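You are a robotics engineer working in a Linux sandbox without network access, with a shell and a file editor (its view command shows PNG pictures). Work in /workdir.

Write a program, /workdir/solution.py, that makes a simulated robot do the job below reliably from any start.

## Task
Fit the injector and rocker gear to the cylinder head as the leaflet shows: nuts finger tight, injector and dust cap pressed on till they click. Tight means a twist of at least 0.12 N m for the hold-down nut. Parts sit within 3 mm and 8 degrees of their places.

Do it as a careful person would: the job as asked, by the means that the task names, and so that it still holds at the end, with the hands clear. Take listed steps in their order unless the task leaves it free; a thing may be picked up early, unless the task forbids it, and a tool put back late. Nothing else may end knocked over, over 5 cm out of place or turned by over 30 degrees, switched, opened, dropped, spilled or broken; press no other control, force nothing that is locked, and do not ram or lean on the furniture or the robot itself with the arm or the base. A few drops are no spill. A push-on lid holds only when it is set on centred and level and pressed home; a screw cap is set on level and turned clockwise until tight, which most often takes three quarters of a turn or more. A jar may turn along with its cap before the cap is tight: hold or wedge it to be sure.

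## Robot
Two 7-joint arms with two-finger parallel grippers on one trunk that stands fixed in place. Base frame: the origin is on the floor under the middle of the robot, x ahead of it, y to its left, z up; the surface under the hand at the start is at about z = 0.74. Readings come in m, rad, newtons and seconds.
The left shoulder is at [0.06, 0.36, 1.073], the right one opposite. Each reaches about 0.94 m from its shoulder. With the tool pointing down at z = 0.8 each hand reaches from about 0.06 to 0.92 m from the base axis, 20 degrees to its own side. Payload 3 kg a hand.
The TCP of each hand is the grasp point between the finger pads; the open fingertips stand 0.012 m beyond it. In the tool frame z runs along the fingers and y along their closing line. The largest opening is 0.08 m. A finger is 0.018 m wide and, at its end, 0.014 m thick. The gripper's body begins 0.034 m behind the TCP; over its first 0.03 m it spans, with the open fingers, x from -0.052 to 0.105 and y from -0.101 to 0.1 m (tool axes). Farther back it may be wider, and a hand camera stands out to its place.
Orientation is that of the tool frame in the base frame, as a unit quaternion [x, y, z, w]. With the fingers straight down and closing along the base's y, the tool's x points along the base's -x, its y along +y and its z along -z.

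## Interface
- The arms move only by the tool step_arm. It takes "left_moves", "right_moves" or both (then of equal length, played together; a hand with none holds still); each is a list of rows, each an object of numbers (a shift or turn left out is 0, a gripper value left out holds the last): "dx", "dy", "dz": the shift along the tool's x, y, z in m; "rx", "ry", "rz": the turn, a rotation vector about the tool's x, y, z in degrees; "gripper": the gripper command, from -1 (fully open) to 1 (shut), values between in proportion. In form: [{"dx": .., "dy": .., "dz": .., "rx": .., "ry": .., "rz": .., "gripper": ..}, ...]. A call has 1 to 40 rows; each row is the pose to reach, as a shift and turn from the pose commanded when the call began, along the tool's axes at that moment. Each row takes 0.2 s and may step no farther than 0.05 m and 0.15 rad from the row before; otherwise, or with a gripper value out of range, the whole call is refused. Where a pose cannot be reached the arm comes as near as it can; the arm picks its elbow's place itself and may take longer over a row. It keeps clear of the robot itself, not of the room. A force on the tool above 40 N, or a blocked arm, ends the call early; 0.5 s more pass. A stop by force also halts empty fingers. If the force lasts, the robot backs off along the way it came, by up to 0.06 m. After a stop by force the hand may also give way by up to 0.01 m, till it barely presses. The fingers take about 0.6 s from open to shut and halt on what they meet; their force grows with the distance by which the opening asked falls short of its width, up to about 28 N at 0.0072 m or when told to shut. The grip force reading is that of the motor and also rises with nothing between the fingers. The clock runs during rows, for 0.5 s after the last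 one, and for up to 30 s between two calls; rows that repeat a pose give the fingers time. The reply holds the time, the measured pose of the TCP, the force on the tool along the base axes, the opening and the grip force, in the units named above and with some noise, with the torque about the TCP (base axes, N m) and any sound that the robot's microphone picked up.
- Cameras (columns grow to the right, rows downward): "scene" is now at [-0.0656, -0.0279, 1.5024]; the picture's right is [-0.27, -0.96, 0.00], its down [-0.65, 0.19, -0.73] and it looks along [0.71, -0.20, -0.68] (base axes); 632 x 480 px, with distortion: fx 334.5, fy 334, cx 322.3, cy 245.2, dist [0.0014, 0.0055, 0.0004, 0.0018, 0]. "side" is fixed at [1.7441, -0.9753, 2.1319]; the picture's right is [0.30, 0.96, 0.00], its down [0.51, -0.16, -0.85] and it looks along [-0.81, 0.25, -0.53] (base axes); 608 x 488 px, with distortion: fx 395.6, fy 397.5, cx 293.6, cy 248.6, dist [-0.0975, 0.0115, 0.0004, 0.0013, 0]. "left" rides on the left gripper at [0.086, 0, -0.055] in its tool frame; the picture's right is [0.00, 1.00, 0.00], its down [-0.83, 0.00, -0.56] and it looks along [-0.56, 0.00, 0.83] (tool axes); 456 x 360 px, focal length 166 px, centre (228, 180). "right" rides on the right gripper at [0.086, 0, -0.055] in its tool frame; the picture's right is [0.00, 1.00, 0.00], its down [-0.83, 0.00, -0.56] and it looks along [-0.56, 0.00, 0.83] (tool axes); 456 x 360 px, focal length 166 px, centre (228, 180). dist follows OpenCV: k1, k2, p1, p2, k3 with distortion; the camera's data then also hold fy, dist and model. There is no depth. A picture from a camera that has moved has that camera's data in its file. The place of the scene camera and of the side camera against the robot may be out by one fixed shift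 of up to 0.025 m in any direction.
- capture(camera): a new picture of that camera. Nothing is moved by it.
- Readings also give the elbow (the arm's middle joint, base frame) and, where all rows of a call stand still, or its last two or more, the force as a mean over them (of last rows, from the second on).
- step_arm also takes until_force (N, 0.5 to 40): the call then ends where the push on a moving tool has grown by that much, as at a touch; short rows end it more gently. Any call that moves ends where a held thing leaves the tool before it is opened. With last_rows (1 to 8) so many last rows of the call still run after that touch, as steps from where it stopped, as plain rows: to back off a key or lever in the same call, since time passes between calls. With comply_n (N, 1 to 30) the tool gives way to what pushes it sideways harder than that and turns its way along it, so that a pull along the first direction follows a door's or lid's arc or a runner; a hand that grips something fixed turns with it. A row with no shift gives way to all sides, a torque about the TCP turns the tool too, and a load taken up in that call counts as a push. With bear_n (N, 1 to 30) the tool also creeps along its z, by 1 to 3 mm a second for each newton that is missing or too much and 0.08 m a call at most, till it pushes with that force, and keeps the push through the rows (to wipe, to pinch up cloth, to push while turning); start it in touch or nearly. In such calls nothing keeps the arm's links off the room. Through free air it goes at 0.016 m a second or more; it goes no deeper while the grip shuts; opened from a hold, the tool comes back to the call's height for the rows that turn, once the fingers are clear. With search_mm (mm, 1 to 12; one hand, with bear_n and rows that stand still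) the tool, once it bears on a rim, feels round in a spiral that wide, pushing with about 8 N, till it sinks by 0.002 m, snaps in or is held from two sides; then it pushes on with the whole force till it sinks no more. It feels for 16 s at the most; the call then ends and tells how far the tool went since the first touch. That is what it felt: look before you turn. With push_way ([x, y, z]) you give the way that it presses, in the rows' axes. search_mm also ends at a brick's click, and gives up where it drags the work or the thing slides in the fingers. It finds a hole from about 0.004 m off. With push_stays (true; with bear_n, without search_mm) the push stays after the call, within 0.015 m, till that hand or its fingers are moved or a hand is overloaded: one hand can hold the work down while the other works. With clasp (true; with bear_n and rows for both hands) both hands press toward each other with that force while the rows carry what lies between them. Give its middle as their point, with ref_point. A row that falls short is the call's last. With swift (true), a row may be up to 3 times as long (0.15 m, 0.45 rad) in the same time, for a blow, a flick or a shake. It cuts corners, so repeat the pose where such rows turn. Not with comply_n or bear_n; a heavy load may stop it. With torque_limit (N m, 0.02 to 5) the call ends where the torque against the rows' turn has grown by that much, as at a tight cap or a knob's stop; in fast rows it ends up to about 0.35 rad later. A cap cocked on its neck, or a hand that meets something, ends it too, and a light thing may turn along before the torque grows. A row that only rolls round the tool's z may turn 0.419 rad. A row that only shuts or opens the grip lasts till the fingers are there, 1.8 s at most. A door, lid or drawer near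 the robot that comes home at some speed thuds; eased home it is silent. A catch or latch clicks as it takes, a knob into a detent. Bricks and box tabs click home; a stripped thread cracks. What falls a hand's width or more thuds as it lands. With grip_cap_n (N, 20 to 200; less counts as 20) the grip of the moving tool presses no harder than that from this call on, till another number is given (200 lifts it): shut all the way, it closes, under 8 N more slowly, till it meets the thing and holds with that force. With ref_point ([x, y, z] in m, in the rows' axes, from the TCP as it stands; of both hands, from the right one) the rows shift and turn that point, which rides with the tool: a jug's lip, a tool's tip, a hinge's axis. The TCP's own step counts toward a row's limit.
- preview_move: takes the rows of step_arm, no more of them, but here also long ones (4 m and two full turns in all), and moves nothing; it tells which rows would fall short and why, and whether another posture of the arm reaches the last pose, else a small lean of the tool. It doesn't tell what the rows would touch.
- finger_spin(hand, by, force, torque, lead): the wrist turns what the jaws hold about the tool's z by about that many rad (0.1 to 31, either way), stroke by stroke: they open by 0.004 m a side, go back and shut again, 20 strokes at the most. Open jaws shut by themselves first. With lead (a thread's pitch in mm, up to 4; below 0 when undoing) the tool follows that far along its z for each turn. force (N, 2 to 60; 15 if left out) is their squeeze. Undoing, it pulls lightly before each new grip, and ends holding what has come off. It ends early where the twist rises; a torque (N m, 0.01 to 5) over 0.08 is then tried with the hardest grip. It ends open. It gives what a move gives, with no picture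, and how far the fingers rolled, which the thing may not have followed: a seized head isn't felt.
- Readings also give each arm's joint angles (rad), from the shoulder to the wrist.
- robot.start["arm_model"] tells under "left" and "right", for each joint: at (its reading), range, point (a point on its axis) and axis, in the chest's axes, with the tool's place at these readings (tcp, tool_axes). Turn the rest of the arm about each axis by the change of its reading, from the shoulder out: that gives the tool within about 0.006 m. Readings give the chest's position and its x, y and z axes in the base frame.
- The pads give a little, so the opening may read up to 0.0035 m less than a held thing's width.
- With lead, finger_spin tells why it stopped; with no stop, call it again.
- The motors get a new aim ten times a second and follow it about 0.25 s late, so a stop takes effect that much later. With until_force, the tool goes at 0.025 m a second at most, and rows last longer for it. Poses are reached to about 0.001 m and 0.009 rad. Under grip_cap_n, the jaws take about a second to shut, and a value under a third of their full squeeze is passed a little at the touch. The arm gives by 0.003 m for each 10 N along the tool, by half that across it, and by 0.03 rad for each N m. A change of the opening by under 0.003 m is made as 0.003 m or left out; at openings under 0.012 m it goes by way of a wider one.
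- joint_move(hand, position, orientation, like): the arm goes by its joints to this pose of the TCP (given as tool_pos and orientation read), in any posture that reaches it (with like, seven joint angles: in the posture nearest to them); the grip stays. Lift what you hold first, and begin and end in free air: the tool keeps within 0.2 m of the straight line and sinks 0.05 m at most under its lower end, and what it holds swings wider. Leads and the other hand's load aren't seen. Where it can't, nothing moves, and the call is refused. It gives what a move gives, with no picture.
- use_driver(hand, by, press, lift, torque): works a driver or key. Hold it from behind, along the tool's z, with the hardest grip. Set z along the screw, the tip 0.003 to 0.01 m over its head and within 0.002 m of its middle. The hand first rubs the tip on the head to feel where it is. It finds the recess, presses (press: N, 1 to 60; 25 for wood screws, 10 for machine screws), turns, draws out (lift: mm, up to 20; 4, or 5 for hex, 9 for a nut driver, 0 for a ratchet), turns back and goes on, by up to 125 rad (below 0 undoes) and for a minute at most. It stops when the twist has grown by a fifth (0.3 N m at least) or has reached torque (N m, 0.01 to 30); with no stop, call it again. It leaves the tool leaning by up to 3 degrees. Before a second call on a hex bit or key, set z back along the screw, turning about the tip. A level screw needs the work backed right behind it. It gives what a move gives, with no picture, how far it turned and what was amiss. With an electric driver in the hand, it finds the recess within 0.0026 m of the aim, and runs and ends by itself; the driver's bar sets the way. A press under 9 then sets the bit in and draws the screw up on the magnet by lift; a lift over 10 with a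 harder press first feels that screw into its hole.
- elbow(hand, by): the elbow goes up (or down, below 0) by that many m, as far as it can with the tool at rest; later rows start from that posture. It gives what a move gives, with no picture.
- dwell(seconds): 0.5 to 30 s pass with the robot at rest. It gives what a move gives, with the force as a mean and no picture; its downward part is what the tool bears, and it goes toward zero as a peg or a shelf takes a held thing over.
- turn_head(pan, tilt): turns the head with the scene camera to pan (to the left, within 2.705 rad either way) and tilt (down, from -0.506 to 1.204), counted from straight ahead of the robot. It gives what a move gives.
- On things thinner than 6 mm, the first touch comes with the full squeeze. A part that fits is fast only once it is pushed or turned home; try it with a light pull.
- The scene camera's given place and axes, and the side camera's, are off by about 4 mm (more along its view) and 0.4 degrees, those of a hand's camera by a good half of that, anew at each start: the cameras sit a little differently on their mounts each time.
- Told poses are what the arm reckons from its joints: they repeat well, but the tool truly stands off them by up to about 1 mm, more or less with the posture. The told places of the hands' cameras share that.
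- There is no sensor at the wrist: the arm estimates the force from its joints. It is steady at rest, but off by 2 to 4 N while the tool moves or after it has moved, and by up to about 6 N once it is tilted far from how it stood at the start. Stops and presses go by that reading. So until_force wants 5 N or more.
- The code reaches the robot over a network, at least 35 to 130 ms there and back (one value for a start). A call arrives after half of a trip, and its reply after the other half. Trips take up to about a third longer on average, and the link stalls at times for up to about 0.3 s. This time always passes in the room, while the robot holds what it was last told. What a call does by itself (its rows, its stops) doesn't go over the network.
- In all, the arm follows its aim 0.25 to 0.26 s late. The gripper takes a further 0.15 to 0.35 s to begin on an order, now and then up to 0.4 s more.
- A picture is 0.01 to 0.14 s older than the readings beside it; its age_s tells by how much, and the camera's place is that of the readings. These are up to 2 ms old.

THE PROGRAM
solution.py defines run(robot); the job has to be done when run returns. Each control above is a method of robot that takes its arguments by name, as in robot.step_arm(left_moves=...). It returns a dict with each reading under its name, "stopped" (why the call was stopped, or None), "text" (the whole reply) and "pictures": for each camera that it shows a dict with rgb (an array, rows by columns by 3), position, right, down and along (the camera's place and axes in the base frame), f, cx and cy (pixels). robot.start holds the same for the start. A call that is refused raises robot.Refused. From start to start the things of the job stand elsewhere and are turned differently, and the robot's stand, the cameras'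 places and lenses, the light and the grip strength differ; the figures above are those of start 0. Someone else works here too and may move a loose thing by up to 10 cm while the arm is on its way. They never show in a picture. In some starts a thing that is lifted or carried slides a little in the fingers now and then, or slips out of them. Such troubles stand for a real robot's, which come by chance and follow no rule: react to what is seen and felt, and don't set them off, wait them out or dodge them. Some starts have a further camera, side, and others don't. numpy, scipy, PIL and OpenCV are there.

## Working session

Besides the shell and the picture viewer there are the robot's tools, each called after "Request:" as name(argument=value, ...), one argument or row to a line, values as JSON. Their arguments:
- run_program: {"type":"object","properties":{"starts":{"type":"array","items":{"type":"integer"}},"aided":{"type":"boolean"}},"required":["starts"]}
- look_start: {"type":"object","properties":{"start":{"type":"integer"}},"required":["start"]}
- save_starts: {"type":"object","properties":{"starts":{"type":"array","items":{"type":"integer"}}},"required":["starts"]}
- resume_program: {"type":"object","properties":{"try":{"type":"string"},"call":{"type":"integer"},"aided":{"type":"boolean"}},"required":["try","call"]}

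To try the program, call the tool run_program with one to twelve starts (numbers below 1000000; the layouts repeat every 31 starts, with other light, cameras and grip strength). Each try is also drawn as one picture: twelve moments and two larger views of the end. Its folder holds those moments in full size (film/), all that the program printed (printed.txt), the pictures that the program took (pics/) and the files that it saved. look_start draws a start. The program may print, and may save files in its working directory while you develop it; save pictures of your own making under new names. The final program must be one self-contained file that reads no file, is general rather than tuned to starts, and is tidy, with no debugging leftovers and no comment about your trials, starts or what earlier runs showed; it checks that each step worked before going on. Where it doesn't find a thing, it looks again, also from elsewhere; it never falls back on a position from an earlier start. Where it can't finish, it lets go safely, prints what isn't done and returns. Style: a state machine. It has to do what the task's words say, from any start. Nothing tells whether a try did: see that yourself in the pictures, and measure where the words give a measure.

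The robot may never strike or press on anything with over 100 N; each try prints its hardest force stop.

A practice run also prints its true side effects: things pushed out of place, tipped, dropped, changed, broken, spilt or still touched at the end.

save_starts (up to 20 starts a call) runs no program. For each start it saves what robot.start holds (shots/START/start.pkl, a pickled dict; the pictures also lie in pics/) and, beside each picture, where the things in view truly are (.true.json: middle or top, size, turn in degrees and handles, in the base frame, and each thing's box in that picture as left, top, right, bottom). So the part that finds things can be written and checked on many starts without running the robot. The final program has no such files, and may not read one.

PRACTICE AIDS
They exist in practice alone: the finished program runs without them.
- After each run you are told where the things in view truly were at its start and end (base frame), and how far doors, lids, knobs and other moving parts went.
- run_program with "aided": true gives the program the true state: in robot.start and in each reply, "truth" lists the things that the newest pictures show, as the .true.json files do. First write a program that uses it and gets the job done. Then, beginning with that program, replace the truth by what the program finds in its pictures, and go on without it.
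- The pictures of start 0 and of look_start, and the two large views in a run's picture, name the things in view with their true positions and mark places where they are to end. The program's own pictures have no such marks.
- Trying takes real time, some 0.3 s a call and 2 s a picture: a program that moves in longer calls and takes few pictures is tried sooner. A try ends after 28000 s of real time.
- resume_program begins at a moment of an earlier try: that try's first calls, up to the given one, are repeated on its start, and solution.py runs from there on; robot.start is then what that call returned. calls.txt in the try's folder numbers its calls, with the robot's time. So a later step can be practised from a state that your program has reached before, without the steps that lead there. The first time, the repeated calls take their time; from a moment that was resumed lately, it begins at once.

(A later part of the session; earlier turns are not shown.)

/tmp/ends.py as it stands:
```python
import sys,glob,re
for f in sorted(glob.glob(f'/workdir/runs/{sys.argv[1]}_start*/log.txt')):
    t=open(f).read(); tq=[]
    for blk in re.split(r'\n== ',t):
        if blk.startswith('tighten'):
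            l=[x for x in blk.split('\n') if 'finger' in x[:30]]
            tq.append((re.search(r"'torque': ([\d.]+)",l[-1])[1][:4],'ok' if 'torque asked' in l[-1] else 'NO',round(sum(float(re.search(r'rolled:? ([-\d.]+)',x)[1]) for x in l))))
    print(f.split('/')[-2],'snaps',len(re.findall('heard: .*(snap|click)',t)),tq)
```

Request:
run_program(
  starts=[351,352,353,354,356,357,358,359,360,361,362,363],
)

```text
start 351: the program ran to its end; ended at 1807 s after 740 calls; force stops 0; side effects: none; picture: runs/040_start351/film.png
truly, at the start (base frame, m): injector clamp middle [0.765, 0.218, 0.751], turned 77.0 degrees; valve bridge middle [0.525, -0.176, 0.753], turned 85.0 degrees; long rocker arm middle [0.758, -0.126, 0.755], turned -93.0 degrees; valve bridge middle [0.666, -0.205, 0.755], turned 78.0 degrees; short rocker arm middle [0.862, -0.3, 0.755], turned 59.0 degrees; rocker pedestal middle [0.376, -0.246, 0.761], turned 136.0 degrees; new injector middle [0.69, 0.295, 0.831], turned -90.0 degrees; dust cap middle [0.639, 0.141, 0.755], turned -45.0 degrees; hold-down nut middle [0.654, 0.257, 0.754], turned -78.0 degrees; hold-down nut middle [0.493, 0.164, 0.747], turned 52.0 degrees; hold-down nut middle [0.604, 0.236, 0.754], turned -175.0 degrees; head kit board middle [0.64, -0.27, 0.749], turned -89.0 degrees; head kit board middle [0.64, 0.24, 0.788], turned -90.0 degrees
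truly, at the end (base frame, m): injector clamp middle [0.609, -0.01, 0.888], turned -91.0 degrees; valve bridge middle [0.627, 0.024, 0.9], turned 89.0 degrees; long rocker arm middle [0.689, 0.024, 0.915], turned -90.0 degrees; valve bridge middle [0.651, -0.044, 0.9], turned -90.0 degrees; short rocker arm middle [0.701, -0.044, 0.915], turned -90.0 degrees; rocker pedestal middle [0.716, -0.011, 0.883], turned 90.0 degrees; new injector middle [0.64, -0.01, 0.859], turned -120.0 degrees; dust cap middle [0.64, -0.01, 0.934], turned -51.0 degrees; hold-down nut middle [0.716, -0.044, 0.93], turned -108.0 degrees; hold-down nut middle [0.574, -0.01, 0.9], turned 71.0 degrees; hold-down nut middle [0.716, 0.024, 0.93], turned 77.0 degrees
Setback: the left arm did not get there (stopped in row 3 (left hand): the held thing left the tool; the commanded pose is now the measured one).
Setback: the right arm did not get there (stopped in row 3 (right hand): the held thing left the tool; the commanded pose is now the measured one).

start 352: the program ran to its end; ended at 1389 s after 529 calls; force stops 0; side effects: none; picture: runs/040_start352/film.png
truly, at the start (base frame, m): injector clamp middle [0.769, 0.405, 0.746], turned -19.0 degrees; valve bridge middle [0.607, -0.318, 0.755], turned -59.0 degrees; long rocker arm middle [0.834, -0.147, 0.759], turned 66.0 degrees; valve bridge middle [0.457, -0.129, 0.747], turned 45.0 degrees; short rocker arm middle [0.723, -0.4, 0.755], turned 89.0 degrees; rocker pedestal middle [0.507, -0.229, 0.761], turned -90.0 degrees; new injector middle [0.666, 0.356, 0.831], turned -89.0 degrees; dust cap middle [0.433, 0.295, 0.748], turned -131.0 degrees; hold-down nut middle [0.789, 0.228, 0.747], turned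 29.0 degrees; hold-down nut middle [0.46, 0.096, 0.747], turned 16.0 degrees; hold-down nut middle [0.654, 0.207, 0.754], turned -114.0 degrees; head kit board middle [0.697, -0.229, 0.749], turned -98.0 degrees; head kit board middle [0.618, 0.299, 0.788], turned -89.0 degrees
truly, at the end (base frame, m): injector clamp middle [0.61, 0.04, 0.888], turned -91.0 degrees; valve bridge middle [0.628, 0.074, 0.9], turned -90.0 degrees; long rocker arm middle [0.69, 0.074, 0.915], turned -90.0 degrees; valve bridge middle [0.652, 0.006, 0.9], turned -90.0 degrees; short rocker arm middle [0.701, 0.006, 0.915], turned -90.0 degrees; rocker pedestal middle [0.716, 0.041, 0.883], turned -90.0 degrees; new injector middle [0.64, 0.04, 0.859], turned -120.0 degrees; dust cap middle [0.64, 0.04, 0.934], turned -144.0 degrees; hold-down nut middle [0.716, 0.006, 0.93], turned -46.0 degrees; hold-down nut middle [0.716, 0.074, 0.93], turned -45.0 degrees; hold-down nut middle [0.574, 0.04, 0.9], turned -46.0 degrees

start 353: the program ran to its end; ended at 1415 s after 577 calls; force stops 0; side effects: none; picture: runs/040_start353/film.png
truly, at the start (base frame, m): injector clamp middle [0.594, 0.202, 0.746], turned -8.0 degrees; valve bridge middle [0.65, -0.382, 0.754], turned 95.0 degrees; long rocker arm middle [0.859, -0.342, 0.76], turned 49.0 degrees; valve bridge middle [0.805, -0.464, 0.755], turned -108.0 degrees; short rocker arm middle [0.554, -0.417, 0.755], turned -167.0 degrees; rocker pedestal middle [0.696, -0.491, 0.769], turned 82.0 degrees; new injector middle [0.69, 0.08, 0.831], turned -94.0 degrees; dust cap middle [0.458, -0.103, 0.748], turned -102.0 degrees; hold-down nut middle [0.593, -0.06, 0.754], turned 27.0 degrees;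 hold-down nut middle [0.486, -0.173, 0.747], turned -19.0 degrees; hold-down nut middle [0.739, 0.126, 0.751], turned -49.0 degrees; head kit board middle [0.636, 0.028, 0.788], turned -94.0 degrees; leaflet middle [0.931, 0.057, 0.873], turned -95.0 degrees; head kit board middle [0.776, -0.46, 0.749], turned -76.0 degrees
truly, at the end (base frame, m): injector clamp middle [0.609, -0.21, 0.888], turned -91.0 degrees; valve bridge middle [0.652, -0.243, 0.9], turned 90.0 degrees; long rocker arm middle [0.689, -0.176, 0.915], turned -90.0 degrees; valve bridge middle [0.628, -0.176, 0.9], turned -91.0 degrees; short rocker arm middle [0.702, -0.244, 0.915], turned -90.0 degrees; rocker pedestal middle [0.716, -0.21, 0.883], turned 90.0 degrees; new injector middle [0.64, -0.21, 0.859], turned -104.0 degrees; dust cap middle [0.64, -0.21, 0.934], turned -150.0 degrees; hold-down nut middle [0.716, -0.176, 0.93], turned 134.0 degrees; hold-down nut middle [0.574, -0.21, 0.9], turned 15.0 degrees; hold-down nut middle [0.716, -0.244, 0.93], turned -47.0 degrees

start 354: the program ran to its end; ended at 1473 s after 570 calls; force stops 0; side effects: none; picture: runs/040_start354/film.png
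truly, at the start (base frame, m): injector clamp middle [0.473, 0.179, 0.746], turned 108.0 degrees; valve bridge middle [0.586, -0.572, 0.755], turned -81.0 degrees; long rocker arm middle [0.665, -0.366, 0.762], turned -79.0 degrees; valve bridge middle [0.637, -0.673, 0.747], turned 32.0 degrees; short rocker arm middle [0.821, -0.452, 0.755], turned 169.0 degrees; rocker pedestal middle [0.52, -0.451, 0.769], turned 118.0 degrees; new injector middle [0.687, 0.085, 0.831], turned -90.0 degrees; dust cap middle [0.784, -0.07, 0.748], turned -104.0 degrees; hold-down nut middle [0.499, -0.083, 0.747], turned -179.0 degrees; hold-down nut middle [0.507, -0.163, 0.747], turned -124.0 degrees; hold-down nut middle [0.776, 0.033, 0.747], turned 140.0 degrees; head kit board middle [0.637, 0.03, 0.788], turned -90.0 degrees; head kit board middle [0.626, -0.472, 0.749], turned -89.0 degrees
truly, at the end (base frame, m): injector clamp middle [0.609, -0.21, 0.888], turned -90.0 degrees; valve bridge middle [0.652, -0.244, 0.9], turned -90.0 degrees; long rocker arm middle [0.69, -0.176, 0.915], turned -90.0 degrees; valve bridge middle [0.627, -0.176, 0.9], turned 90.0 degrees; short rocker arm middle [0.702, -0.245, 0.915], turned -90.0 degrees; rocker pedestal middle [0.716, -0.21, 0.883], turned 90.0 degrees; new injector middle [0.64, -0.21, 0.859], turned -105.0 degrees; dust cap middle [0.64, -0.21, 0.934], turned -73.0 degrees; hold-down nut middle [0.574, -0.21, 0.9], turned 134.0 degrees; hold-down nut middle [0.716, -0.244, 0.93], turned 71.0 degrees; hold-down nut middle [0.716, -0.176, 0.93], turned 76.0 degrees
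Setback: the long rocker is not in the fingers.

start 356: the program ran to its end; ended at 1426 s after 613 calls; force stops 0; side effects: none; picture: runs/040_start356/film.png
truly, at the start (base frame, m): injector clamp middle [0.77, 0.173, 0.754], turned 74.0 degrees; valve bridge middle [0.604, -0.508, 0.747], turned 45.0 degrees; long rocker arm middle [0.708, -0.228, 0.762], turned -109.0 degrees; valve bridge middle [0.718, -0.336, 0.755], turned 29.0 degrees; short rocker arm middle [0.546, -0.233, 0.755], turned 166.0 degrees; rocker pedestal middle [0.91, -0.328, 0.761], turned 145.0 degrees; new injector middle [0.811, 0.237, 0.831], turned -99.0 degrees; dust cap middle [0.557, 0.151, 0.748], turned -165.0 degrees; hold-down nut middle [0.728, 0.105, 0.754], turned -109.0 degrees; hold-down nut middle [0.562, -0.081, 0.747], turned -145.0 degrees; hold-down nut middle [0.554, 0.211, 0.747], turned 62.0 degrees; head kit board middle [0.753, 0.19, 0.788], turned -99.0 degrees; head kit board middle [0.667, -0.317, 0.749], turned -88.0 degrees; leaflet middle [0.99, 0.202, 0.873], turned -89.0 degrees
truly, at the end (base frame, m): injector clamp middle [0.66, -0.06, 0.888], turned -90.0 degrees; valve bridge middle [0.702, -0.093, 0.9], turned 90.0 degrees; long rocker arm middle [0.739, -0.025, 0.915], turned -90.0 degrees; valve bridge middle [0.678, -0.026, 0.9], turned -90.0 degrees; short rocker arm middle [0.751, -0.093, 0.915], turned -90.0 degrees; rocker pedestal middle [0.766, -0.06, 0.883], turned -90.0 degrees; new injector middle [0.69, -0.06, 0.859], turned -120.0 degrees; dust cap middle [0.69, -0.06, 0.934], turned -161.0 degrees; hold-down nut middle [0.624, -0.06, 0.9], turned -45.0 degrees; hold-down nut middle [0.766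, -0.094, 0.93], turned -111.0 degrees; hold-down nut middle [0.766, -0.026, 0.93], turned 10.0 degrees
Setback: the bridge does not lie as it did.

start 357: the program ran to its end; ended at 1218 s after 511 calls; force stops 0; side effects: none; picture: runs/040_start357/film.png
truly, at the start (base frame, m): injector clamp middle [0.691, 0.198, 0.754], turned -149.0 degrees; valve bridge middle [0.652, -0.372, 0.755], turned -43.0 degrees; long rocker arm middle [0.589, -0.197, 0.762], turned -148.0 degrees; valve bridge middle [0.803, -0.442, 0.747], turned -40.0 degrees; short rocker arm middle [0.888, -0.244, 0.755], turned -153.0 degrees; rocker pedestal middle [0.385, -0.197, 0.761], turned -39.0 degrees; new injector middle [0.705, 0.312, 0.831], turned -83.0 degrees; dust cap middle [0.477, 0.063, 0.748], turned 70.0 degrees; hold-down nut middle [0.418, 0.138, 0.747], turned 115.0 degrees; hold-down nut middle [0.583, 0.314, 0.754], turned 19.0 degrees; hold-down nut middle [0.491, 0.157, 0.747], turned -83.0 degrees; head kit board middle [0.662, 0.252, 0.788], turned -83.0 degrees; head kit board middle [0.603, -0.265, 0.749], turned -90.0 degrees
truly, at the end (base frame, m): injector clamp middle [0.609, -0.01, 0.888], turned -90.0 degrees; valve bridge middle [0.652, -0.044, 0.9], turned -90.0 degrees; long rocker arm middle [0.689, 0.025, 0.915], turned -90.0 degrees; valve bridge middle [0.627, 0.024, 0.9], turned -91.0 degrees; short rocker arm middle [0.702, -0.043, 0.915], turned -90.0 degrees; rocker pedestal middle [0.716, -0.009, 0.883], turned -90.0 degrees; new injector middle [0.64, -0.01, 0.859], turned -105.0 degrees; dust cap middle [0.64, -0.01, 0.934], turned 36.0 degrees; hold-down nut middle [0.716, 0.024, 0.93], turned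 133.0 degrees; hold-down nut middle [0.716, -0.044, 0.93], turned -52.0 degrees; hold-down nut middle [0.574, -0.01, 0.9], turned -109.0 degrees

start 358: the program ran to its end; ended at 1531 s after 638 calls; force stops 0; side effects: none; picture: runs/040_start358/film.png
truly, at the start (base frame, m): injector clamp middle [0.562, -0.007, 0.75], turned -17.0 degrees; valve bridge middle [0.737, -0.564, 0.755], turned 35.0 degrees; long rocker arm middle [0.437, -0.617, 0.754], turned -60.0 degrees; valve bridge middle [0.694, -0.723, 0.755], turned -15.0 degrees; short rocker arm middle [0.833, -0.477, 0.755], turned 151.0 degrees; rocker pedestal middle [0.778, -0.77, 0.767], turned 83.0 degrees; new injector middle [0.726, -0.03, 0.831], turned -87.0 degrees; dust cap middle [0.708, -0.097, 0.755], turned 85.0 degrees; hold-down nut middle [0.731, -0.203, 0.749], turned -4.0 degrees; hold-down nut middle [0.444, -0.223, 0.747], turned 57.0 degrees
truly, at the end (base frame, m): injector clamp middle [0.66, -0.36, 0.888], turned -90.0 degrees; valve bridge middle [0.703, -0.394, 0.9], turned 90.0 degrees; long rocker arm middle [0.739, -0.325, 0.915], turned -89.0 degrees; valve bridge middle [0.678, -0.326, 0.9], turned -91.0 degrees; short rocker arm middle [0.752, -0.394, 0.915], turned -90.0 degrees; rocker pedestal middle [0.766, -0.359, 0.883], turned 90.0 degrees; new injector middle [0.69, -0.36, 0.859], turned -120.0 degrees; dust cap middle [0.69, -0.36, 0.934], turned 86.0 degrees; hold-down nut middle [0.766, -0.394, 0.93], turned -171.0 degrees; hold-down nut middle [0.624, -0.36, 0.9], turned 14.0 degrees; hold-down nut middle [0.766, -0.326, 0.93], turned 76.0 degrees
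Setback: the right arm did not get there (stopped in row 3 (right hand): the held thing left the tool; the commanded pose is now the measured one).

start 359: the program ran to its end; ended at 1748 s after 710 calls; force stops 0; side effects: none; picture: runs/040_start359/film.png
truly, at the start (base frame, m): injector clamp middle [0.569, 0.216, 0.752], turned -162.0 degrees; valve bridge middle [0.722, -0.342, 0.747], turned 48.0 degrees; long rocker arm middle [0.625, -0.067, 0.754], turned -171.0 degrees; valve bridge middle [0.867, -0.357, 0.755], turned -147.0 degrees; short rocker arm middle [0.603, -0.257, 0.755], turned -169.0 degrees; rocker pedestal middle [0.761, -0.498, 0.768], turned 44.0 degrees; new injector middle [0.723, 0.201, 0.831], turned -94.0 degrees; dust cap middle [0.56, -0.04, 0.748], turned -170.0 degrees; hold-down nut middle [0.565, 0.133, 0.751], turned -61.0 degrees; hold-down nut middle [0.641, 0.302, 0.747], turned -32.0 degrees; hold-down nut middle [0.654, 0.259, 0.751], turned -118.0 degrees; head kit board middle [0.669, 0.15, 0.788], turned -94.0 degrees
truly, at the end (base frame, m): injector clamp middle [0.709, -0.11, 0.888], turned -91.0 degrees; valve bridge middle [0.728, -0.076, 0.9], turned 90.0 degrees; long rocker arm middle [0.789, -0.076, 0.915], turned -90.0 degrees; valve bridge middle [0.752, -0.144, 0.9], turned 90.0 degrees; short rocker arm middle [0.802, -0.145, 0.915], turned -88.0 degrees; rocker pedestal middle [0.816, -0.11, 0.883], turned 91.0 degrees; new injector middle [0.74, -0.11, 0.859], turned -60.0 degrees; dust cap middle [0.74, -0.11, 0.934], turned -134.0 degrees; hold-down nut middle [0.816, -0.144, 0.93], turned -163.0 degrees; hold-down nut middle [0.674, -0.11, 0.9], turned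 -52.0 degrees; hold-down nut middle [0.816, -0.076, 0.93], turned 130.0 degrees
Setback: the clamp does not lie as it did.
Setback: the clamp is not in the fingers.
Setback: the right arm did not get there (stopped in row 4 (right hand): the held thing left the tool; the commanded pose is now the measured one).
Setback: the nut does not lie as it did.
Setback: the fingers have too little room at the nut.

start 360: the program ran to its end; ended at 1449 s after 610 calls; force stops 0; side effects: none; picture: runs/040_start360/film.png
truly, at the start (base frame, m): injector clamp middle [0.582, 0.313, 0.746], turned -51.0 degrees; valve bridge middle [0.697, -0.477, 0.755], turned 88.0 degrees; long rocker arm middle [0.631, -0.272, 0.764], turned 69.0 degrees; valve bridge middle [0.447, -0.482, 0.747], turned -88.0 degrees; short rocker arm middle [0.588, -0.58, 0.755], turned 92.0 degrees; rocker pedestal middle [0.556, -0.393, 0.769], turned -141.0 degrees; new injector middle [0.68, 0.179, 0.831], turned -96.0 degrees; dust cap middle [0.484, -0.057, 0.748], turned 177.0 degrees; hold-down nut middle [0.526, 0.157, 0.751], turned -86.0 degrees; hold-down nut middle [0.769, 0.101, 0.747], turned -14.0 degrees; hold-down nut middle [0.529, -0.113, 0.747], turned 94.0 degrees; head kit board middle [0.625, 0.13, 0.788], turned -96.0 degrees; head kit board middle [0.645, -0.375, 0.749], turned -90.0 degrees
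truly, at the end (base frame, m): injector clamp middle [0.609, -0.11, 0.888], turned -90.0 degrees; valve bridge middle [0.628, -0.076, 0.9], turned 90.0 degrees; long rocker arm middle [0.69, -0.075, 0.915], turned -93.0 degrees; valve bridge middle [0.652, -0.144, 0.9], turned -90.0 degrees; short rocker arm middle [0.702, -0.144, 0.915], turned -90.0 degrees; rocker pedestal middle [0.717, -0.11, 0.883], turned -90.0 degrees; new injector middle [0.64, -0.11, 0.859], turned -121.0 degrees; dust cap middle [0.64, -0.11, 0.934], turned -111.0 degrees; hold-down nut middle [0.716, -0.076, 0.93], turned 130.0 degrees; hold-down nut middle [0.574, -0.11, 0.9], turned -106.0 degrees; hold-down nut middle [0.716, -0.144, 0.93], turned 131.0 degrees

start 361: the program ran to its end; ended at 1405 s after 579 calls; force stops 0; side effects: none; picture: runs/040_start361/film.png
truly, at the start (base frame, m): injector clamp middle [0.655, 0.259, 0.746], turned -43.0 degrees; valve bridge middle [0.493, -0.253, 0.747], turned -50.0 degrees; long rocker arm middle [0.745, -0.373, 0.763], turned -17.0 degrees; valve bridge middle [0.561, -0.394, 0.747], turned 164.0 degrees; short rocker arm middle [0.506, -0.526, 0.755], turned 170.0 degrees; rocker pedestal middle [0.852, -0.543, 0.767], turned -175.0 degrees; new injector middle [0.74, 0.145, 0.831], turned -90.0 degrees; dust cap middle [0.631, 0.049, 0.755], turned -30.0 degrees; hold-down nut middle [0.637, 0.117, 0.754], turned 8.0 degrees; hold-down nut middle [0.435, 0.07, 0.747], turned 69.0 degrees; head kit board middle [0.69, 0.09, 0.788], turned -90.0 degrees
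truly, at the end (base frame, m): injector clamp middle [0.659, -0.16, 0.888], turned -90.0 degrees; valve bridge middle [0.702, -0.194, 0.9], turned -90.0 degrees; long rocker arm middle [0.74, -0.126, 0.915], turned -90.0 degrees; valve bridge middle [0.678, -0.126, 0.9], turned 89.0 degrees; short rocker arm middle [0.751, -0.194, 0.915], turned -88.0 degrees; rocker pedestal middle [0.766, -0.159, 0.883], turned -90.0 degrees; new injector middle [0.69, -0.16, 0.859], turned -75.0 degrees; dust cap middle [0.69, -0.16, 0.934], turned -55.0 degrees; hold-down nut middle [0.766, -0.126, 0.93], turned 17.0 degrees; hold-down nut middle [0.766, -0.194, 0.93], turned -171.0 degrees; hold-down nut middle [0.624, -0.16, 0.9], turned 17.0 degrees
Setback: the right arm did not get there (stopped in row 3 (right hand): the held thing left the tool; the commanded pose is now the measured one).

start 362: the program ran to its end; ended at 1622 s after 700 calls; force stops 0; side effects: none; picture: runs/040_start362/film.png
truly, at the start (base frame, m): injector clamp middle [0.581, 0.207, 0.754], turned -139.0 degrees; valve bridge middle [0.504, -0.514, 0.747], turned -149.0 degrees; long rocker arm middle [0.77, -0.325, 0.762], turned -147.0 degrees; valve bridge middle [0.731, -0.566, 0.752], turned 2.0 degrees; short rocker arm middle [0.525, -0.191, 0.755], turned 167.0 degrees; rocker pedestal middle [0.525, -0.396, 0.761], turned -63.0 degrees; new injector middle [0.712, 0.158, 0.831], turned -102.0 degrees; dust cap middle [0.68, -0.002, 0.749], turned -12.0 degrees; hold-down nut middle [0.576, 0.021, 0.751], turned -90.0 degrees; hold-down nut middle [0.659, -0.035, 0.747], turned 107.0 degrees; hold-down nut middle [0.795, 0.231, 0.747], turned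 -33.0 degrees; head kit board middle [0.652, 0.114, 0.788], turned -102.0 degrees
truly, at the end (base frame, m): injector clamp middle [0.659, -0.16, 0.888], turned -90.0 degrees; valve bridge middle [0.678, -0.126, 0.9], turned -91.0 degrees; long rocker arm middle [0.74, -0.126, 0.915], turned -89.0 degrees; valve bridge middle [0.702, -0.194, 0.9], turned -90.0 degrees; short rocker arm middle [0.752, -0.195, 0.915], turned -88.0 degrees; rocker pedestal middle [0.766, -0.16, 0.883], turned -90.0 degrees; new injector middle [0.69, -0.16, 0.859], turned -75.0 degrees; dust cap middle [0.69, -0.16, 0.934], turned -48.0 degrees; hold-down nut middle [0.766, -0.194, 0.93], turned -166.0 degrees; hold-down nut middle [0.766, -0.126, 0.93], turned 71.0 degrees; hold-down nut middle [0.624, -0.16, 0.9], turned -109.0 degrees
Setback: the nut does not lie as it did.
Setback: the dust cap is not in the fingers.

start 363: the program ran to its end; ended at 2190 s after 1004 calls; force stops 0; side effects: none; picture: runs/040_start363/film.png
truly, at the start (base frame, m): injector clamp middle [0.602, 0.32, 0.754], turned -169.0 degrees; valve bridge middle [0.817, -0.157, 0.747], turned 92.0 degrees; long rocker arm middle [0.667, -0.25, 0.763], turned -90.0 degrees; valve bridge middle [0.482, -0.416, 0.747], turned 176.0 degrees; short rocker arm middle [0.449, -0.186, 0.755], turned -125.0 degrees; rocker pedestal middle [0.766, -0.39, 0.767], turned 38.0 degrees; new injector middle [0.693, 0.285, 0.831], turned -88.0 degrees; dust cap middle [0.502, 0.078, 0.748], turned -12.0 degrees; hold-down nut middle [0.493, 0.235, 0.747], turned 169.0 degrees; hold-down nut middle [0.81, -0.051, 0.747], turned 68.0 degrees; hold-down nut middle [0.66, 0.119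, 0.75], turned -178.0 degrees; head kit board middle [0.645, -0.325, 0.749], turned -90.0 degrees; head kit board middle [0.645, 0.228, 0.788], turned -88.0 degrees
truly, at the end (base frame, m): injector clamp middle [0.609, -0.06, 0.888], turned -90.0 degrees; valve bridge middle [0.652, -0.094, 0.9], turned 90.0 degrees; long rocker arm middle [0.689, -0.026, 0.915], turned -90.0 degrees; valve bridge middle [0.628, -0.026, 0.9], turned 89.0 degrees; short rocker arm middle [0.702, -0.094, 0.915], turned -90.0 degrees; rocker pedestal middle [0.716, -0.059, 0.883], turned 91.0 degrees; new injector middle [0.64, -0.06, 0.859], turned -105.0 degrees; dust cap middle [0.64, -0.06, 0.934], turned -16.0 degrees; hold-down nut middle [0.574, -0.06, 0.9], turned 133.0 degrees; hold-down nut middle [0.716, -0.026, 0.93], turned 72.0 degrees; hold-down nut middle [0.716, -0.094, 0.93], turned 129.0 degrees
Setback: the long rocker does not lie as it did.
Setback: the long rocker does not lie as it did.
Setback: the long rocker does not lie as it did.
Setback: the long rocker does not lie as it did.
Setback: the long rocker does not lie as it did.
Setback: the long rocker does not lie as it did.
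Setback: the long rocker does not lie as it did.
Setback: the long rocker does not lie as it did.
Setback: the long rocker does not lie as it did.
Setback: the fingers have too little room at the long rocker.
Setback: the long rocker does not lie as it did.
Setback: the long rocker does not lie as it did.
```

```bash
cd /workdir; python3 /tmp/ends.py 040 | cut -c1-120; grep -h "bear_n" runs/040_*/log.txt | grep -v search | sed 's/.*bear_n.: \([0-9]*\).*w=\([0-9]*\)\.[0-9].*h=[-0-9.]*\(.*\)/\1 w\2 \3/' | cut -c1-40 | sort | uniq -c; grep -n "long rocker" runs/040_start363/log.txt | cut -c1-210 | head -70
```

```text
040_start351 snaps 2 [('0.2', 'ok', 39), ('0.2', 'ok', 38), ('0.2', 'ok', 38)]
040_start352 snaps 2 [('0.17', 'ok', 49), ('0.2', 'ok', 44), ('0.2', 'ok', 39)]
040_start353 snaps 2 [('0.17', 'ok', 49), ('0.2', 'ok', 40), ('0.2', 'ok', 40)]
040_start354 snaps 2 [('0.17', 'ok', 49), ('0.2', 'ok', 40), ('0.2', 'ok', 44)]
040_start356 snaps 2 [('0.2', 'ok', 40), ('0.2', 'ok', 38), ('0.2', 'ok', 38)]
040_start357 snaps 2 [('0.2', 'ok', 38), ('0.2', 'ok', 39), ('0.2', 'ok', 38)]
040_start358 snaps 2 [('0.2', 'ok', 40), ('0.17', 'ok', 49), ('0.2', 'ok', 42)]
040_start359 snaps 2 [('0.2', 'ok', 39), ('0.2', 'ok', 39), ('0.2', 'ok', 40)]
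040_start360 snaps 2 [('0.2', 'ok', 38), ('0.2', 'ok', 38), ('0.2', 'ok', 38)]
040_start361 snaps 2 [('0.2', 'ok', 38), ('0.2', 'ok', 38), ('0.2', 'ok', 41)]
040_start362 snaps 2 [('0.2', 'ok', 38), ('0.2', 'ok', 38), ('0.2', 'ok', 38)]
040_start363 snaps 2 [('0.2', 'ok', 38), ('0.2', 'ok', 38), ('0.2', 'ok', 39)]
     11 20 w16  heard: snap
      1 20 w17  heard: snap
     10 20 w19  
      2 20 w19  heard: snap
     10 30 w19  heard: snap
10:  recognise long rocker v[28, 29] sup 0.49 moved [ 1.2 -0.2  0.4][-0.2 -0.8  1.5] at [ 691.4 -250.7  747.6] lean 1 
11:  recognise long rocker v[30, 31] sup 0.52 moved [ 0.9  1.8 -2.8][0.  1.8 0.1] at [ 693.1 -251.2  749.8] lean 2 
197:== choose [long rocker] #447 t=896 cpu=219 mb=278 pic 102
198:== inspect [long rocker] #447 t=896 cpu=224 mb=278 pic 102 plan right cost 0.7 pitch 0 x 0 depth 3.2 open 44 seat True lean 2
199:  follow d=3.2 long rocker v[102, 103] sup 0.32 moved [ 0.2 -0.  -1.5][0.7 0.8 0.1] at [ 694.2 -253.6  751.4] lean 13 
200:  EXC Setback('the long rocker does not lie as it did')
201:== find_again [long rocker] #453 t=910 cpu=225 mb=278 pic 104
202:  recognise long rocker v[104, 105] sup 0.52 moved [ 1.2  1.1 -2.8][0.4 2.1 0.1] at [ 693.1 -251.   749.7] lean 2 
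203:== choose [long rocker] #459 t=918 cpu=232 mb=278 pic 106
204:== inspect [long rocker] #459 t=918 cpu=234 mb=278 pic 106 plan right cost 2.2 pitch 0 x -25 depth 3.2 open 27 seat True lean 2
205:  follow d=4.2 long rocker v[106, 107] sup 0.34 moved [-0.4  0.  -0.2][ 0.5  0.7 -0.1] at [ 692.6 -253.8  752.7] lean 14 
206:  EXC Setback('the long rocker does not lie as it did')
207:== find_again [long rocker] #465 t=934 cpu=234 mb=278 pic 108
208:  recognise long rocker v[108, 109] sup 0.41 moved [ 1.3  0.9 -2.1][0.7 0.8 0. ] at [ 693.2 -253.   751. ] lean 7 
209:== choose [long rocker] #471 t=941 cpu=240 mb=278 pic 110
210:== inspect [long rocker] #471 t=941 cpu=244 mb=278 pic 110 plan right cost 3.9 pitch 0 x 0 depth 3.2 open 47 seat True lean 4
212:  follow d=6.3 long rocker v[110, 111] sup 0.33 moved [-0.6  0.1 -2. ][1.4 0.6 0.2] at [ 694.4 -249.8  756.4] lean 6 
213:  EXC Setback('the long rocker does not lie as it did')
214:== find_again [long rocker] #478 t=960 cpu=244 mb=278 pic 112
216:== survey [long rocker] #484 t=970 cpu=251 mb=278 pic 114
217:== find_parts [long rocker] #517 t=1020 cpu=253 mb=278 pic 124
218:  recognise long rocker v[124, 125] sup 0.54 moved [ 1.9 -0.2  0.2][-0.9 -0.4  1.8] at [ 691.5 -251.4  747.9] lean 2 
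219:  recognise long rocker v[126, 127] sup 0.49 moved [ 1.2 -0.1  0.2][-0.  -0.7  1.6] at [ 691.4 -250.6  747.8] lean 1 
220:  recognise long rocker v[128, 129] sup 0.51 moved [ 1.   1.7 -2.8][-0.1  2.   0.3] at [ 693.1 -251.1  749.6] lean 1 
221:== choose [long rocker] #536 t=1056 cpu=275 mb=278 pic 130
222:== inspect [long rocker] #536 t=1056 cpu=278 mb=278 pic 130 plan right cost 2.4 pitch 0 x 25 depth 3.2 open 27 seat True lean 1
223:  follow d=3.5 long rocker v[130, 131] sup 0.32 moved [-0.4  0.  -0.8][1.3 0.8 0.2] at [ 693.8 -253.3  752.1] lean 13 
224:  EXC Setback('the long rocker does not lie as it did')
225:== find_again [long rocker] #542 t=1072 cpu=279 mb=278 pic 132
226:  recognise long rocker v[132, 133] sup 0.52 moved [ 1.7 -0.2  0.2][-0.8 -0.4  1.7] at [ 691.5 -251.   747.9] lean 1 
227:== choose [long rocker] #548 t=1079 cpu=285 mb=278 pic 134
228:== inspect [long rocker] #548 t=1079 cpu=289 mb=278 pic 134 plan right cost 3.2 pitch 0 x -50 depth 3.2 open 27 seat True lean 1
229:  follow d=5.8 long rocker v[134, 135] sup 0.40 moved [ 0.2 -0.1 -1.2][ 3.2 -0.6  0.9] at [ 694.5 -253.3  752.3] lean 13 
230:  EXC Setback('the long rocker does not lie as it did')
231:== find_again [long rocker] #554 t=1096 cpu=289 mb=278 pic 136
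233:== survey [long rocker] #560 t=1104 cpu=297 mb=278 pic 138
234:== find_parts [long rocker] #593 t=1158 cpu=299 mb=278 pic 148
235:  recognise long rocker v[148, 149] sup 0.53 moved [ 1.7 -0.1  0.2][-0.7 -0.7  1.6] at [ 691.6 -251.1  748.3] lean 2 
236:  recognise long rocker v[150, 151] sup 0.51 moved [ 1.6 -0.2  0.4][-0.1 -0.7  1.6] at [ 691.6 -251.1  748.2] lean 1 
238:  recognise long rocker v[154, 155] sup 0.52 moved [ 1.8 -0.2  0.1][-1.3 -0.4  1.6] at [ 691.7 -251.4  747.9] lean 4 
239:== choose [long rocker] #618 t=1205 cpu=329 mb=278 pic 156
240:== inspect [long rocker] #618 t=1205 cpu=337 mb=278 pic 156 plan right cost 5.4 pitch 0 x -25 depth 3.2 open 29 seat True lean 6
242:  follow d=10.2 long rocker v[156, 157] sup 0.32 moved [-0.   0.7 -1. ][-0.7 -0.  -1.2] at [ 694.9 -251.6  757.6] lean 7 
243:  EXC Setback('the long rocker does not lie as it did')
244:== find_again [long rocker] #625 t=1229 cpu=337 mb=278 pic 158
245:  recognise long rocker v[158, 159] sup 0.50 moved [ 1.4 -0.2  0.2][-0.8 -0.7  1.6] at [ 691.4 -251.2  747.9] lean 2 
246:== choose [long rocker] #631 t=1239 cpu=344 mb=278 pic 160
247:== inspect [long rocker] #631 t=1239 cpu=350 mb=278 pic 160 plan right cost 4.3 pitch 4 x 25 depth 3.2 open 27 seat True lean 5
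248:  follow d=6.5 long rocker v[160, 161] sup 0.31 moved [ 0.4 -0.6 -0.9][ 2.5 -0.7  0.6] at [ 694.5 -254.3  752.6] lean 13 
249:  EXC Setback('the long rocker does not lie as it did')
250:== find_again [long rocker] #638 t=1261 cpu=351 mb=278 pic 162
251:  recognise long rocker v[162, 163] sup 0.53 moved [ 1.8 -0.2  0.2][-1.1 -0.7  1.6] at [ 691.7 -251.4  748. ] lean 2 
252:== choose [long rocker] #644 t=1271 cpu=357 mb=278 pic 164
253:== inspect [long rocker] #644 t=1271 cpu=364 mb=278 pic 164 plan right cost 4.6 pitch 12 x -25 depth 3.2 open 29 seat True lean 14
254:  follow d=11.1 long rocker v[164, 165] sup 0.37 moved [ 0.2  0.6 -0.1][ 0.3  0.  -1.4] at [ 695.4 -251.6  758.5] lean 7 
255:  EXC Setback('the long rocker does not lie as it did')
256:== find_again [long rocker] #650 t=1291 cpu=365 mb=278 pic 166
257:  recognise long rocker v[166, 167] sup 0.51 moved [ 1.7 -0.2  0.2][-0.7 -0.7  1.6] at [ 691.8 -251.2  748. ] lean 2 
258:== choose [long rocker] #656 t=1299 cpu=371 mb=278 pic 168
259:== inspect [long rocker] #656 t=1299 cpu=378 mb=278 pic 168 plan right cost 4.7 pitch 12 x 0 depth 1.2 open 47 seat True lean 14
260:  follow d=10.0 long rocker v[168, 169] sup 0.40 moved [ 0.1  0.9 -1. ][ 0.6  0.1 -1.2] at [ 695.  -251.2  757.5] lean 7 
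261:  EXC Setback('the long rocker does not lie as it did')
262:== find_again [long rocker] #662 t=1319 cpu=379 mb=278 pic 170
263:  recognise long rocker v[170, 171] sup 0.53 moved [ 0.7  1.7 -2.6][-0.2  2.2  0. ] at [ 692.9 -251.4  749.7] lean 1 
264:== choose [long rocker] #668 t=1328 cpu=386 mb=278 pic 172
265:== inspect [long rocker] #668 t=1328 cpu=391 mb=278 pic 172 plan right cost 3.7 pitch -12 x 0 depth 1.2 open 47 seat True lean 16
266:  follow d=2.8 long rocker v[172, 173] sup 0.56 moved [ 1.2  0.9 -1.7][0.7 1.3 0.6] at [ 693.7 -250.1  747.5] lean 0 
267:  EXC Setback('the fingers have too little room at the long rocker')
268:== choose [long rocker] #674 t=1346 cpu=391 mb=278 pic 174
269:== inspect [long rocker] #674 t=1346 cpu=397 mb=278 pic 174 plan right cost 4.5 pitch -12 x -25 depth 3.2 open 29 seat True lean 16
```

```bash
cd /workdir; sed -n 269,290p runs/040_start363/log.txt | cut -c1-210; cat dev/show_fit.py; ls runs/040_start363 | head -20; cat src/30_vision.py
```

```text
== inspect [long rocker] #674 t=1346 cpu=397 mb=278 pic 174 plan right cost 4.5 pitch -12 x -25 depth 3.2 open 29 seat True lean 16
  follow d=11.4 long rocker v[174, 175] sup 0.31 moved [-0.3  0.4 -0.1][ 0.8 -0.5 -1.2] at [ 694.5 -251.5  758.7] lean 8 
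  EXC Setback('the long rocker does not lie as it did')
== find_again [long rocker] #680 t=1358 cpu=398 mb=278 pic 176
  recognise long rocker v[176, 177] sup 0.50 moved [-1.9  0.1 -0.1][-0.5  1.1 -1. ] at [ 694.6 -249.7  746.6] lean 2 
== choose [long rocker] #686 t=1366 cpu=405 mb=278 pic 178
== inspect [long rocker] #686 t=1366 cpu=413 mb=278 pic 178 plan right cost 5.4 pitch 12 x -50 depth 3.2 open 33 seat True lean 13
  follow d=7.4 long rocker v[178, 179] sup 0.40 moved [-0.2 -0.5 -1.6][ 2.3 -1.1  0.7] at [ 693.8 -254.7  752. ] lean 15 
  EXC Setback('the long rocker does not lie as it did')
== find_again [long rocker] #692 t=1389 cpu=414 mb=278 pic 180
  recognise short rocker v[180, 181] sup 0.49 moved [ 1.3 -0.3  0.3][-0.4 -0.6  1.8] at [ 691.2 -251.1  747.8] lean 2 
== survey [long rocker] #698 t=1397 cpu=422 mb=278 pic 182
== find_parts [long rocker] #730 t=1448 cpu=424 mb=278 pic 192
  recognise long rocker v[192, 193] sup 0.51 moved [ 1.7 -0.2  0.2][-1.1 -0.8  1.4] at [ 691.7 -251.2  748.1] lean 2 
  recognise long rocker v[194, 195] sup 0.53 moved [ 1.9 -0.3  0.4][ 0.3 -0.7  1.6] at [ 691.8 -250.9  748. ] lean 1 
  recognise short rocker v[196, 197] sup 0.46 moved [ 0.7 -0.2  0.2][-0.8 -0.3  1.8] at [ 690.4 -251.3  747.9] lean 2 
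  recognise long rocker v[198, 199] sup 0.43 moved [ 1.1 -0.2 -1.1][1.3 1.8 0.5] at [ 691.1 -251.2  751.5] lean 2 
  recognise short rocker v[200, 201] sup 0.50 moved [ 1.3 -0.3  0.3][-0.2 -0.6  1.8] at [ 691.1 -250.9  748. ] lean 2 
  recognise short rocker v[202, 203] sup 0.48 moved [ 1.2 -0.2  0.3][ 0.2 -0.5  2. ] at [ 691.1 -250.4  747.4] lean 0 
== choose [long rocker] #766 t=1519 cpu=466 mb=278 pic 204
== inspect [long rocker] #766 t=1519 cpu=470 mb=278 pic 204 plan right cost 3.8 pitch -24 x 0 depth 3.2 open 44 seat True lean 24
  follow d=2.6 long rocker v[204, 205] sup 0.61 moved [ 2.4  0.4 -0.7][0.8 0.6 0.4] at [ 694.1 -250.1  747.1] lean 0 
# usage: show_fit.py run snap... : the snapshots with the logged fits drawn in
exec(open('/workdir/dev/hand_map.py').read())
run=sys.argv[1]; F=pickle.load(open(f'/workdir/runs/{run}/fits.pkl','rb')); ims=[]
size=int(os.environ.get('SIZE',300)); pad=int(os.environ.get('PAD',25))
for k in map(int,sys.argv[2:]):
    d=pickle.load(open(f'/workdir/runs/{run}/snap_{k:03d}.pkl','rb'))
    fits=[f for f in F if k in f[1] and f[0]!='head']
    if not fits: ims.append(label(cv2.resize(pic(d)['rgb'][::-1,::-1],None,fx=size/456,fy=size/456).copy(),f'{k}')); continue
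    name,nums,frame,cams=fits[-1]; tool,mount=cams[nums.index(k)]
    v=View(pic(d),d[d['cam']+'_width'],mount,0.65); v.tool=tool
    ims.append(label(overlay(v,[(K[name].shape,frame)],size=size,pad=pad),f'{k} {d["tag"]}'))
sheet(ims,int(os.environ.get('COLS',4)))
all.txt
calls.txt
film
film.png
fits.pkl
log.txt
pics
printed.txt
snap_000.pkl
snap_001.pkl
snap_002.pkl
snap_003.pkl
snap_004.pkl
snap_005.pkl
snap_006.pkl
snap_007.pkl
snap_008.pkl
snap_009.pkl
snap_010.pkl
snap_011.pkl

# ---------------------------------------------------------------- pictures and edge fitting

CAMERA_PITCH = 34.18 * DEG
CAMERA_MOUNT = pose((0.0857, 0, -0.0547), np.array([
    [0, -np.cos(CAMERA_PITCH), -np.sin(CAMERA_PITCH)],
    [1, 0, 0],
    [0, -np.sin(CAMERA_PITCH), np.cos(CAMERA_PITCH)]]))
LAST_FREE_ROW = 306


def finger_solids(opening):
    """The two fingers in the tool frame."""
    solids = []
    for side in (1, -1):
        inner = opening / MM / 2
        for outline in ([(0, -6.5), (15, -6.5), (13, 12), (0, 12)],
                        [(6, -6), (15, -42), (28, -42), (28, -26), (15, 0)]):
            outline = np.array(outline, float) + (inner, 0)
            solids.append(Solid((outline * (side, 1))[::side], -9.5, 9.5, ALONG_X))
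    return solids


def hidden(tool, points, skin, bodies):
    """Which of the points lie behind one of the bodies, for the camera on a tool in that pose."""
    eye = (tool @ CAMERA_MOUNT)[:3, 3]
    return sum((shape.hides(carry(inverse(frame), eye), carry(inverse(frame), points), skin)
                for shape, frame in bodies), np.zeros(len(points))) > 0


class View:
    """One picture of a hand camera, with the tool's pose. Clarity is the support that it gives to a true fit."""

    def __init__(self, picture, opening, mount, clarity):
        axes = Rotation.from_matrix(np.array([picture[k] for k in ("right", "down", "along")]).T)
        self.tool = pose(picture["position"], axes.as_matrix()) @ inverse(CAMERA_MOUNT)
        self.mount, self.clarity = mount, clarity
        self.rgb = np.asarray(picture["rgb"], np.uint8)
        self.smooth = cv2.GaussianBlur(self.rgb.astype(np.float32), (0, 0), 0.6)
        self.focal = picture["f"]
        self.centre = np.array([picture["cx"], picture["cy"]]) - 0.5
        self.fingers = finger_solids(opening)

    @property
    def camera(self):
        return self.tool @ self.mount

    def pixels(self, points):
        """Where points, given in the camera's frame, fall in the picture."""
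        return points[..., :2] / np.maximum(points[..., 2:], 1e-3) * self.focal + self.centre

    def project(self, points):
        return self.pixels(carry(inverse(self.camera), points))

    def rays(self, pixels):
        flat = (np.atleast_2d(pixels) - self.centre) / self.focal
        return unit(np.c_[flat, np.ones(len(flat))] @ self.camera[:3, :3].T)

    def sample(self, pixels):
        return cv2.remap(self.smooth, pixels.astype(np.float32), None, cv2.INTER_LINEAR, None, cv2.BORDER_REPLICATE)

    def free_pixels(self, bodies=()):
        """Marks the pixels that show neither the hand nor one of the bodies."""
        free = np.zeros(self.rgb.shape[:2], np.uint8)
        free[1:LAST_FREE_ROW, 1:-1] = 1
        corners = [carry(self.tool, finger.corners) for finger in self.fingers]
        corners += [carry(frame, solid.corners) for shape, frame in bodies for solid in shape.solids]
        for points in corners:
            local = carry(inverse(self.camera), points)
            if local[:, 2].max() > 0.02:
                outline = np.clip(self.pixels(local), -20000, 20000).round().astype(np.int32)
                cv2.fillConvexPoly(free, cv2.convexHull(outline), 0)
        return cv2.erode(free, np.ones((5, 5)))

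    def shows(self, points, others=(), skin=1.0 * MM):
        """Which points are in the picture, behind neither the fingers nor the other bodies."""
        local = carry(inverse(self.camera), points)
        pixels = self.pixels(local)
        free = ((local[:, 2] > 0.02) & (pixels > 4).all(1)
                & (pixels < (self.rgb.shape[1] - 5, LAST_FREE_ROW)).all(1))
        in_tool = carry(inverse(self.tool), points)
        for finger in self.fingers:
            free[free] = ~finger.hides(self.mount[:3, 3], in_tool[free], skin)
        for shape, frame in others:
            back = inverse(frame)
            free[free] = ~shape.hides(carry(back, self.camera[:3, 3]), carry(back, points[free]), skin / 2)
        return free


class Edges:
    """The model's visible edge points in one view, each matched to a step in the picture."""

    def __init__(self, view, shape, frame, reach, others=()):
        shown, outline = shape.seen_from(carry(inverse(frame), view.camera[:3, 3]))
        free = view.shows(carry(frame, shape.points[shown]), others)
        self.view, self.index, self.outline = view, shown[free], outline[free]
        self.points = shape.points[self.index]
        self.count = len(self.index)
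        if not self.count:
            return
        to_camera = inverse(view.camera) @ frame
        self.at = view.pixels(carry(to_camera, self.points))
        run = view.pixels(carry(to_camera, self.points + 1e-4 * shape.tangents[self.index])) - self.at
        self.size = np.minimum(np.linalg.norm(run, axis=1) * shape.lengths[self.index] / 1e-4, 3.0)
        self.normal = unit(run)[:, ::-1] * (1, -1)
        self.search(unit(run), reach)

    def search(self, tangent, reach):
        offsets = np.arange(-reach - 1.5, reach + 1.6, 0.5)
        line = self.at[:, None] + offsets[:, None] * self.normal[:, None]
        profile = sum(self.view.sample(line + k * tangent[:, None]) for k in (-0.8, 0, 0.8)) / 3
        level = (profile[:, 2:] + profile[:, :-2]).mean(2) / 2
        steps = np.linalg.norm(profile[:, 2:] - profile[:, :-2], axis=2) / np.sqrt((level + 30) / 130)
        middle, offsets = steps[:, 1:-1], offsets[2:-2]
        peaks = (middle >= steps[:, :-2]) & (middle > steps[:, 2:])
        merit = np.where(peaks, middle / (middle + 25), 0) * np.exp(-0.5 * (offsets / (0.7 * reach)) ** 2)
        best, rows = merit.argmax(1), np.arange(self.count)
        before, peak, after = (steps[rows, best + k] for k in range(3))
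        self.offset = offsets[best] + 0.25 * (after - before) / np.maximum(2 * peak - before - after, 1e-6)
        self.strength = np.where(peaks[rows, best], peak ** 2 / (peak ** 2 + 12.0 ** 2), 0)
        self.offset = np.where(self.strength > 0, self.offset, 0)
        self.found = self.at + self.offset[:, None] * self.normal

    def misses(self, to_camera):
        return ((self.view.pixels(carry(to_camera, self.points)) - self.found) * self.normal).sum(1)

    def slopes(self, to_camera, pivot):
        """How the misses grow as the body moves in a frame that is given in the camera's."""
        points = carry(to_camera, self.points)
        depthwise = -(self.normal * points[:, :2]).sum(1) / points[:, 2]
        push = np.c_[self.normal, depthwise] * (self.view.focal / points[:, 2:]) @ pivot[:3, :3]
        return np.c_[push, np.cross(carry(inverse(pivot), points), push)]

    def weights(self, misses, scale):
        return self.size * self.strength / (1 + (misses / scale) ** 2) ** 2


class Fit:
    """Moves a shape until its edges lie on those in the pictures.

    The spread tells how far it may shift and turn in the pivot's axes. With mount_spread, the
    mount of the camera that took the views is fitted as well."""

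    def __init__(self, shape, frame, views, spread, reaches, others=(), pivot=None, mount_spread=None):
        self.shape, self.views, self.others = shape, views, tuple(others)
        self.pivot = pose(carry(frame, shape.middle)) if pivot is None else pivot
        self.start, self.motion = inverse(self.pivot) @ frame, np.eye(4)
        self.spread = np.r_[spread, () if mount_spread is None else mount_spread]
        for reach in reaches:
            self.matches = self.match(reach)
            for _ in range(3):
                self.improve(max(0.7, reach / 2.5))

    @property
    def frame(self):
        return self.pivot @ self.motion @ self.start

    def match(self, reach):
        matches = [Edges(view, self.shape, self.frame, reach, self.others) for view in self.views]
        return [edges for edges in matches if edges.count]

    def improve(self, scale):
        with_mount = len(self.spread) > 6
        state = np.r_[self.motion[:3, 3], turn_of(self.motion)]
        if with_mount:
            mount = self.views[0].mount
            state = np.r_[state, mount[:3, 3] - CAMERA_MOUNT[:3, 3], turn_of(mount @ inverse(CAMERA_MOUNT))]
        firmness, pull = np.diag(self.spread ** -2.0), state / self.spread ** 2
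        for edges in self.matches:
            back = inverse(edges.view.camera)
            to_camera = back @ self.frame
            misses = edges.misses(to_camera)
            slopes = edges.slopes(to_camera, back @ self.pivot @ pose(self.motion[:3, 3]))
            if with_mount:
                slopes = np.c_[slopes, -edges.slopes(to_camera, pose(turn=mount[:3, :3].T))]
            weights = 0.5 * edges.weights(misses, scale)
            firmness += slopes.T @ (slopes * weights[:, None])
            pull += slopes.T @ (weights * misses)
        step = -np.linalg.solve(firmness, pull)
        self.motion = nudged(self.motion, step[:6])
        if with_mount:
            mount[:] = nudged(mount, step[6:])

    def tallies(self):
        """The edges that should show and those that do, view by view, as the moments of their normals."""
        tallies = []
        for edges in self.match(1.5):
            size = edges.size * np.where(edges.outline, 1.0, 0.7)
            shown = size * edges.strength * np.exp(-(edges.offset / 0.9) ** 2)
            tallies.append([edges.normal.T * weights @ edges.normal for weights in (size, shown)])
        return np.array(tallies).reshape(-1, 2, 2, 2).swapaxes(0, 1)

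    @property
    def lengths(self):
        return np.trace(self.tallies, axis1=2, axis2=3)

    @property
    def support(self):
        expected, found = self.lengths.sum(1)
        return found / (expected + 10)

    @property
    def certainty(self):
        """About 1 for a true fit. It asks for edges in all directions, so that a few long lines will not do."""
        expected, found = self.tallies
        shares = np.sqrt(np.abs(np.linalg.det(found)) / np.linalg.det(expected + 2.5 * np.eye(2)))
        return shares @ self.lengths[0] / max(self.lengths[0].sum(), 1) / self.views[0].clarity

    @property
    def merit(self):
        """The length of the edges that show, less a share of all those that should."""
        return self.lengths.sum(1) @ (-0.4 * self.views[0].clarity, 1)
```

```bash
cd /workdir; SIZE=440 COLS=3 python3 dev/show_fit.py 040_start363 102 103 104 105 204 205
```

```text
(no output)
```

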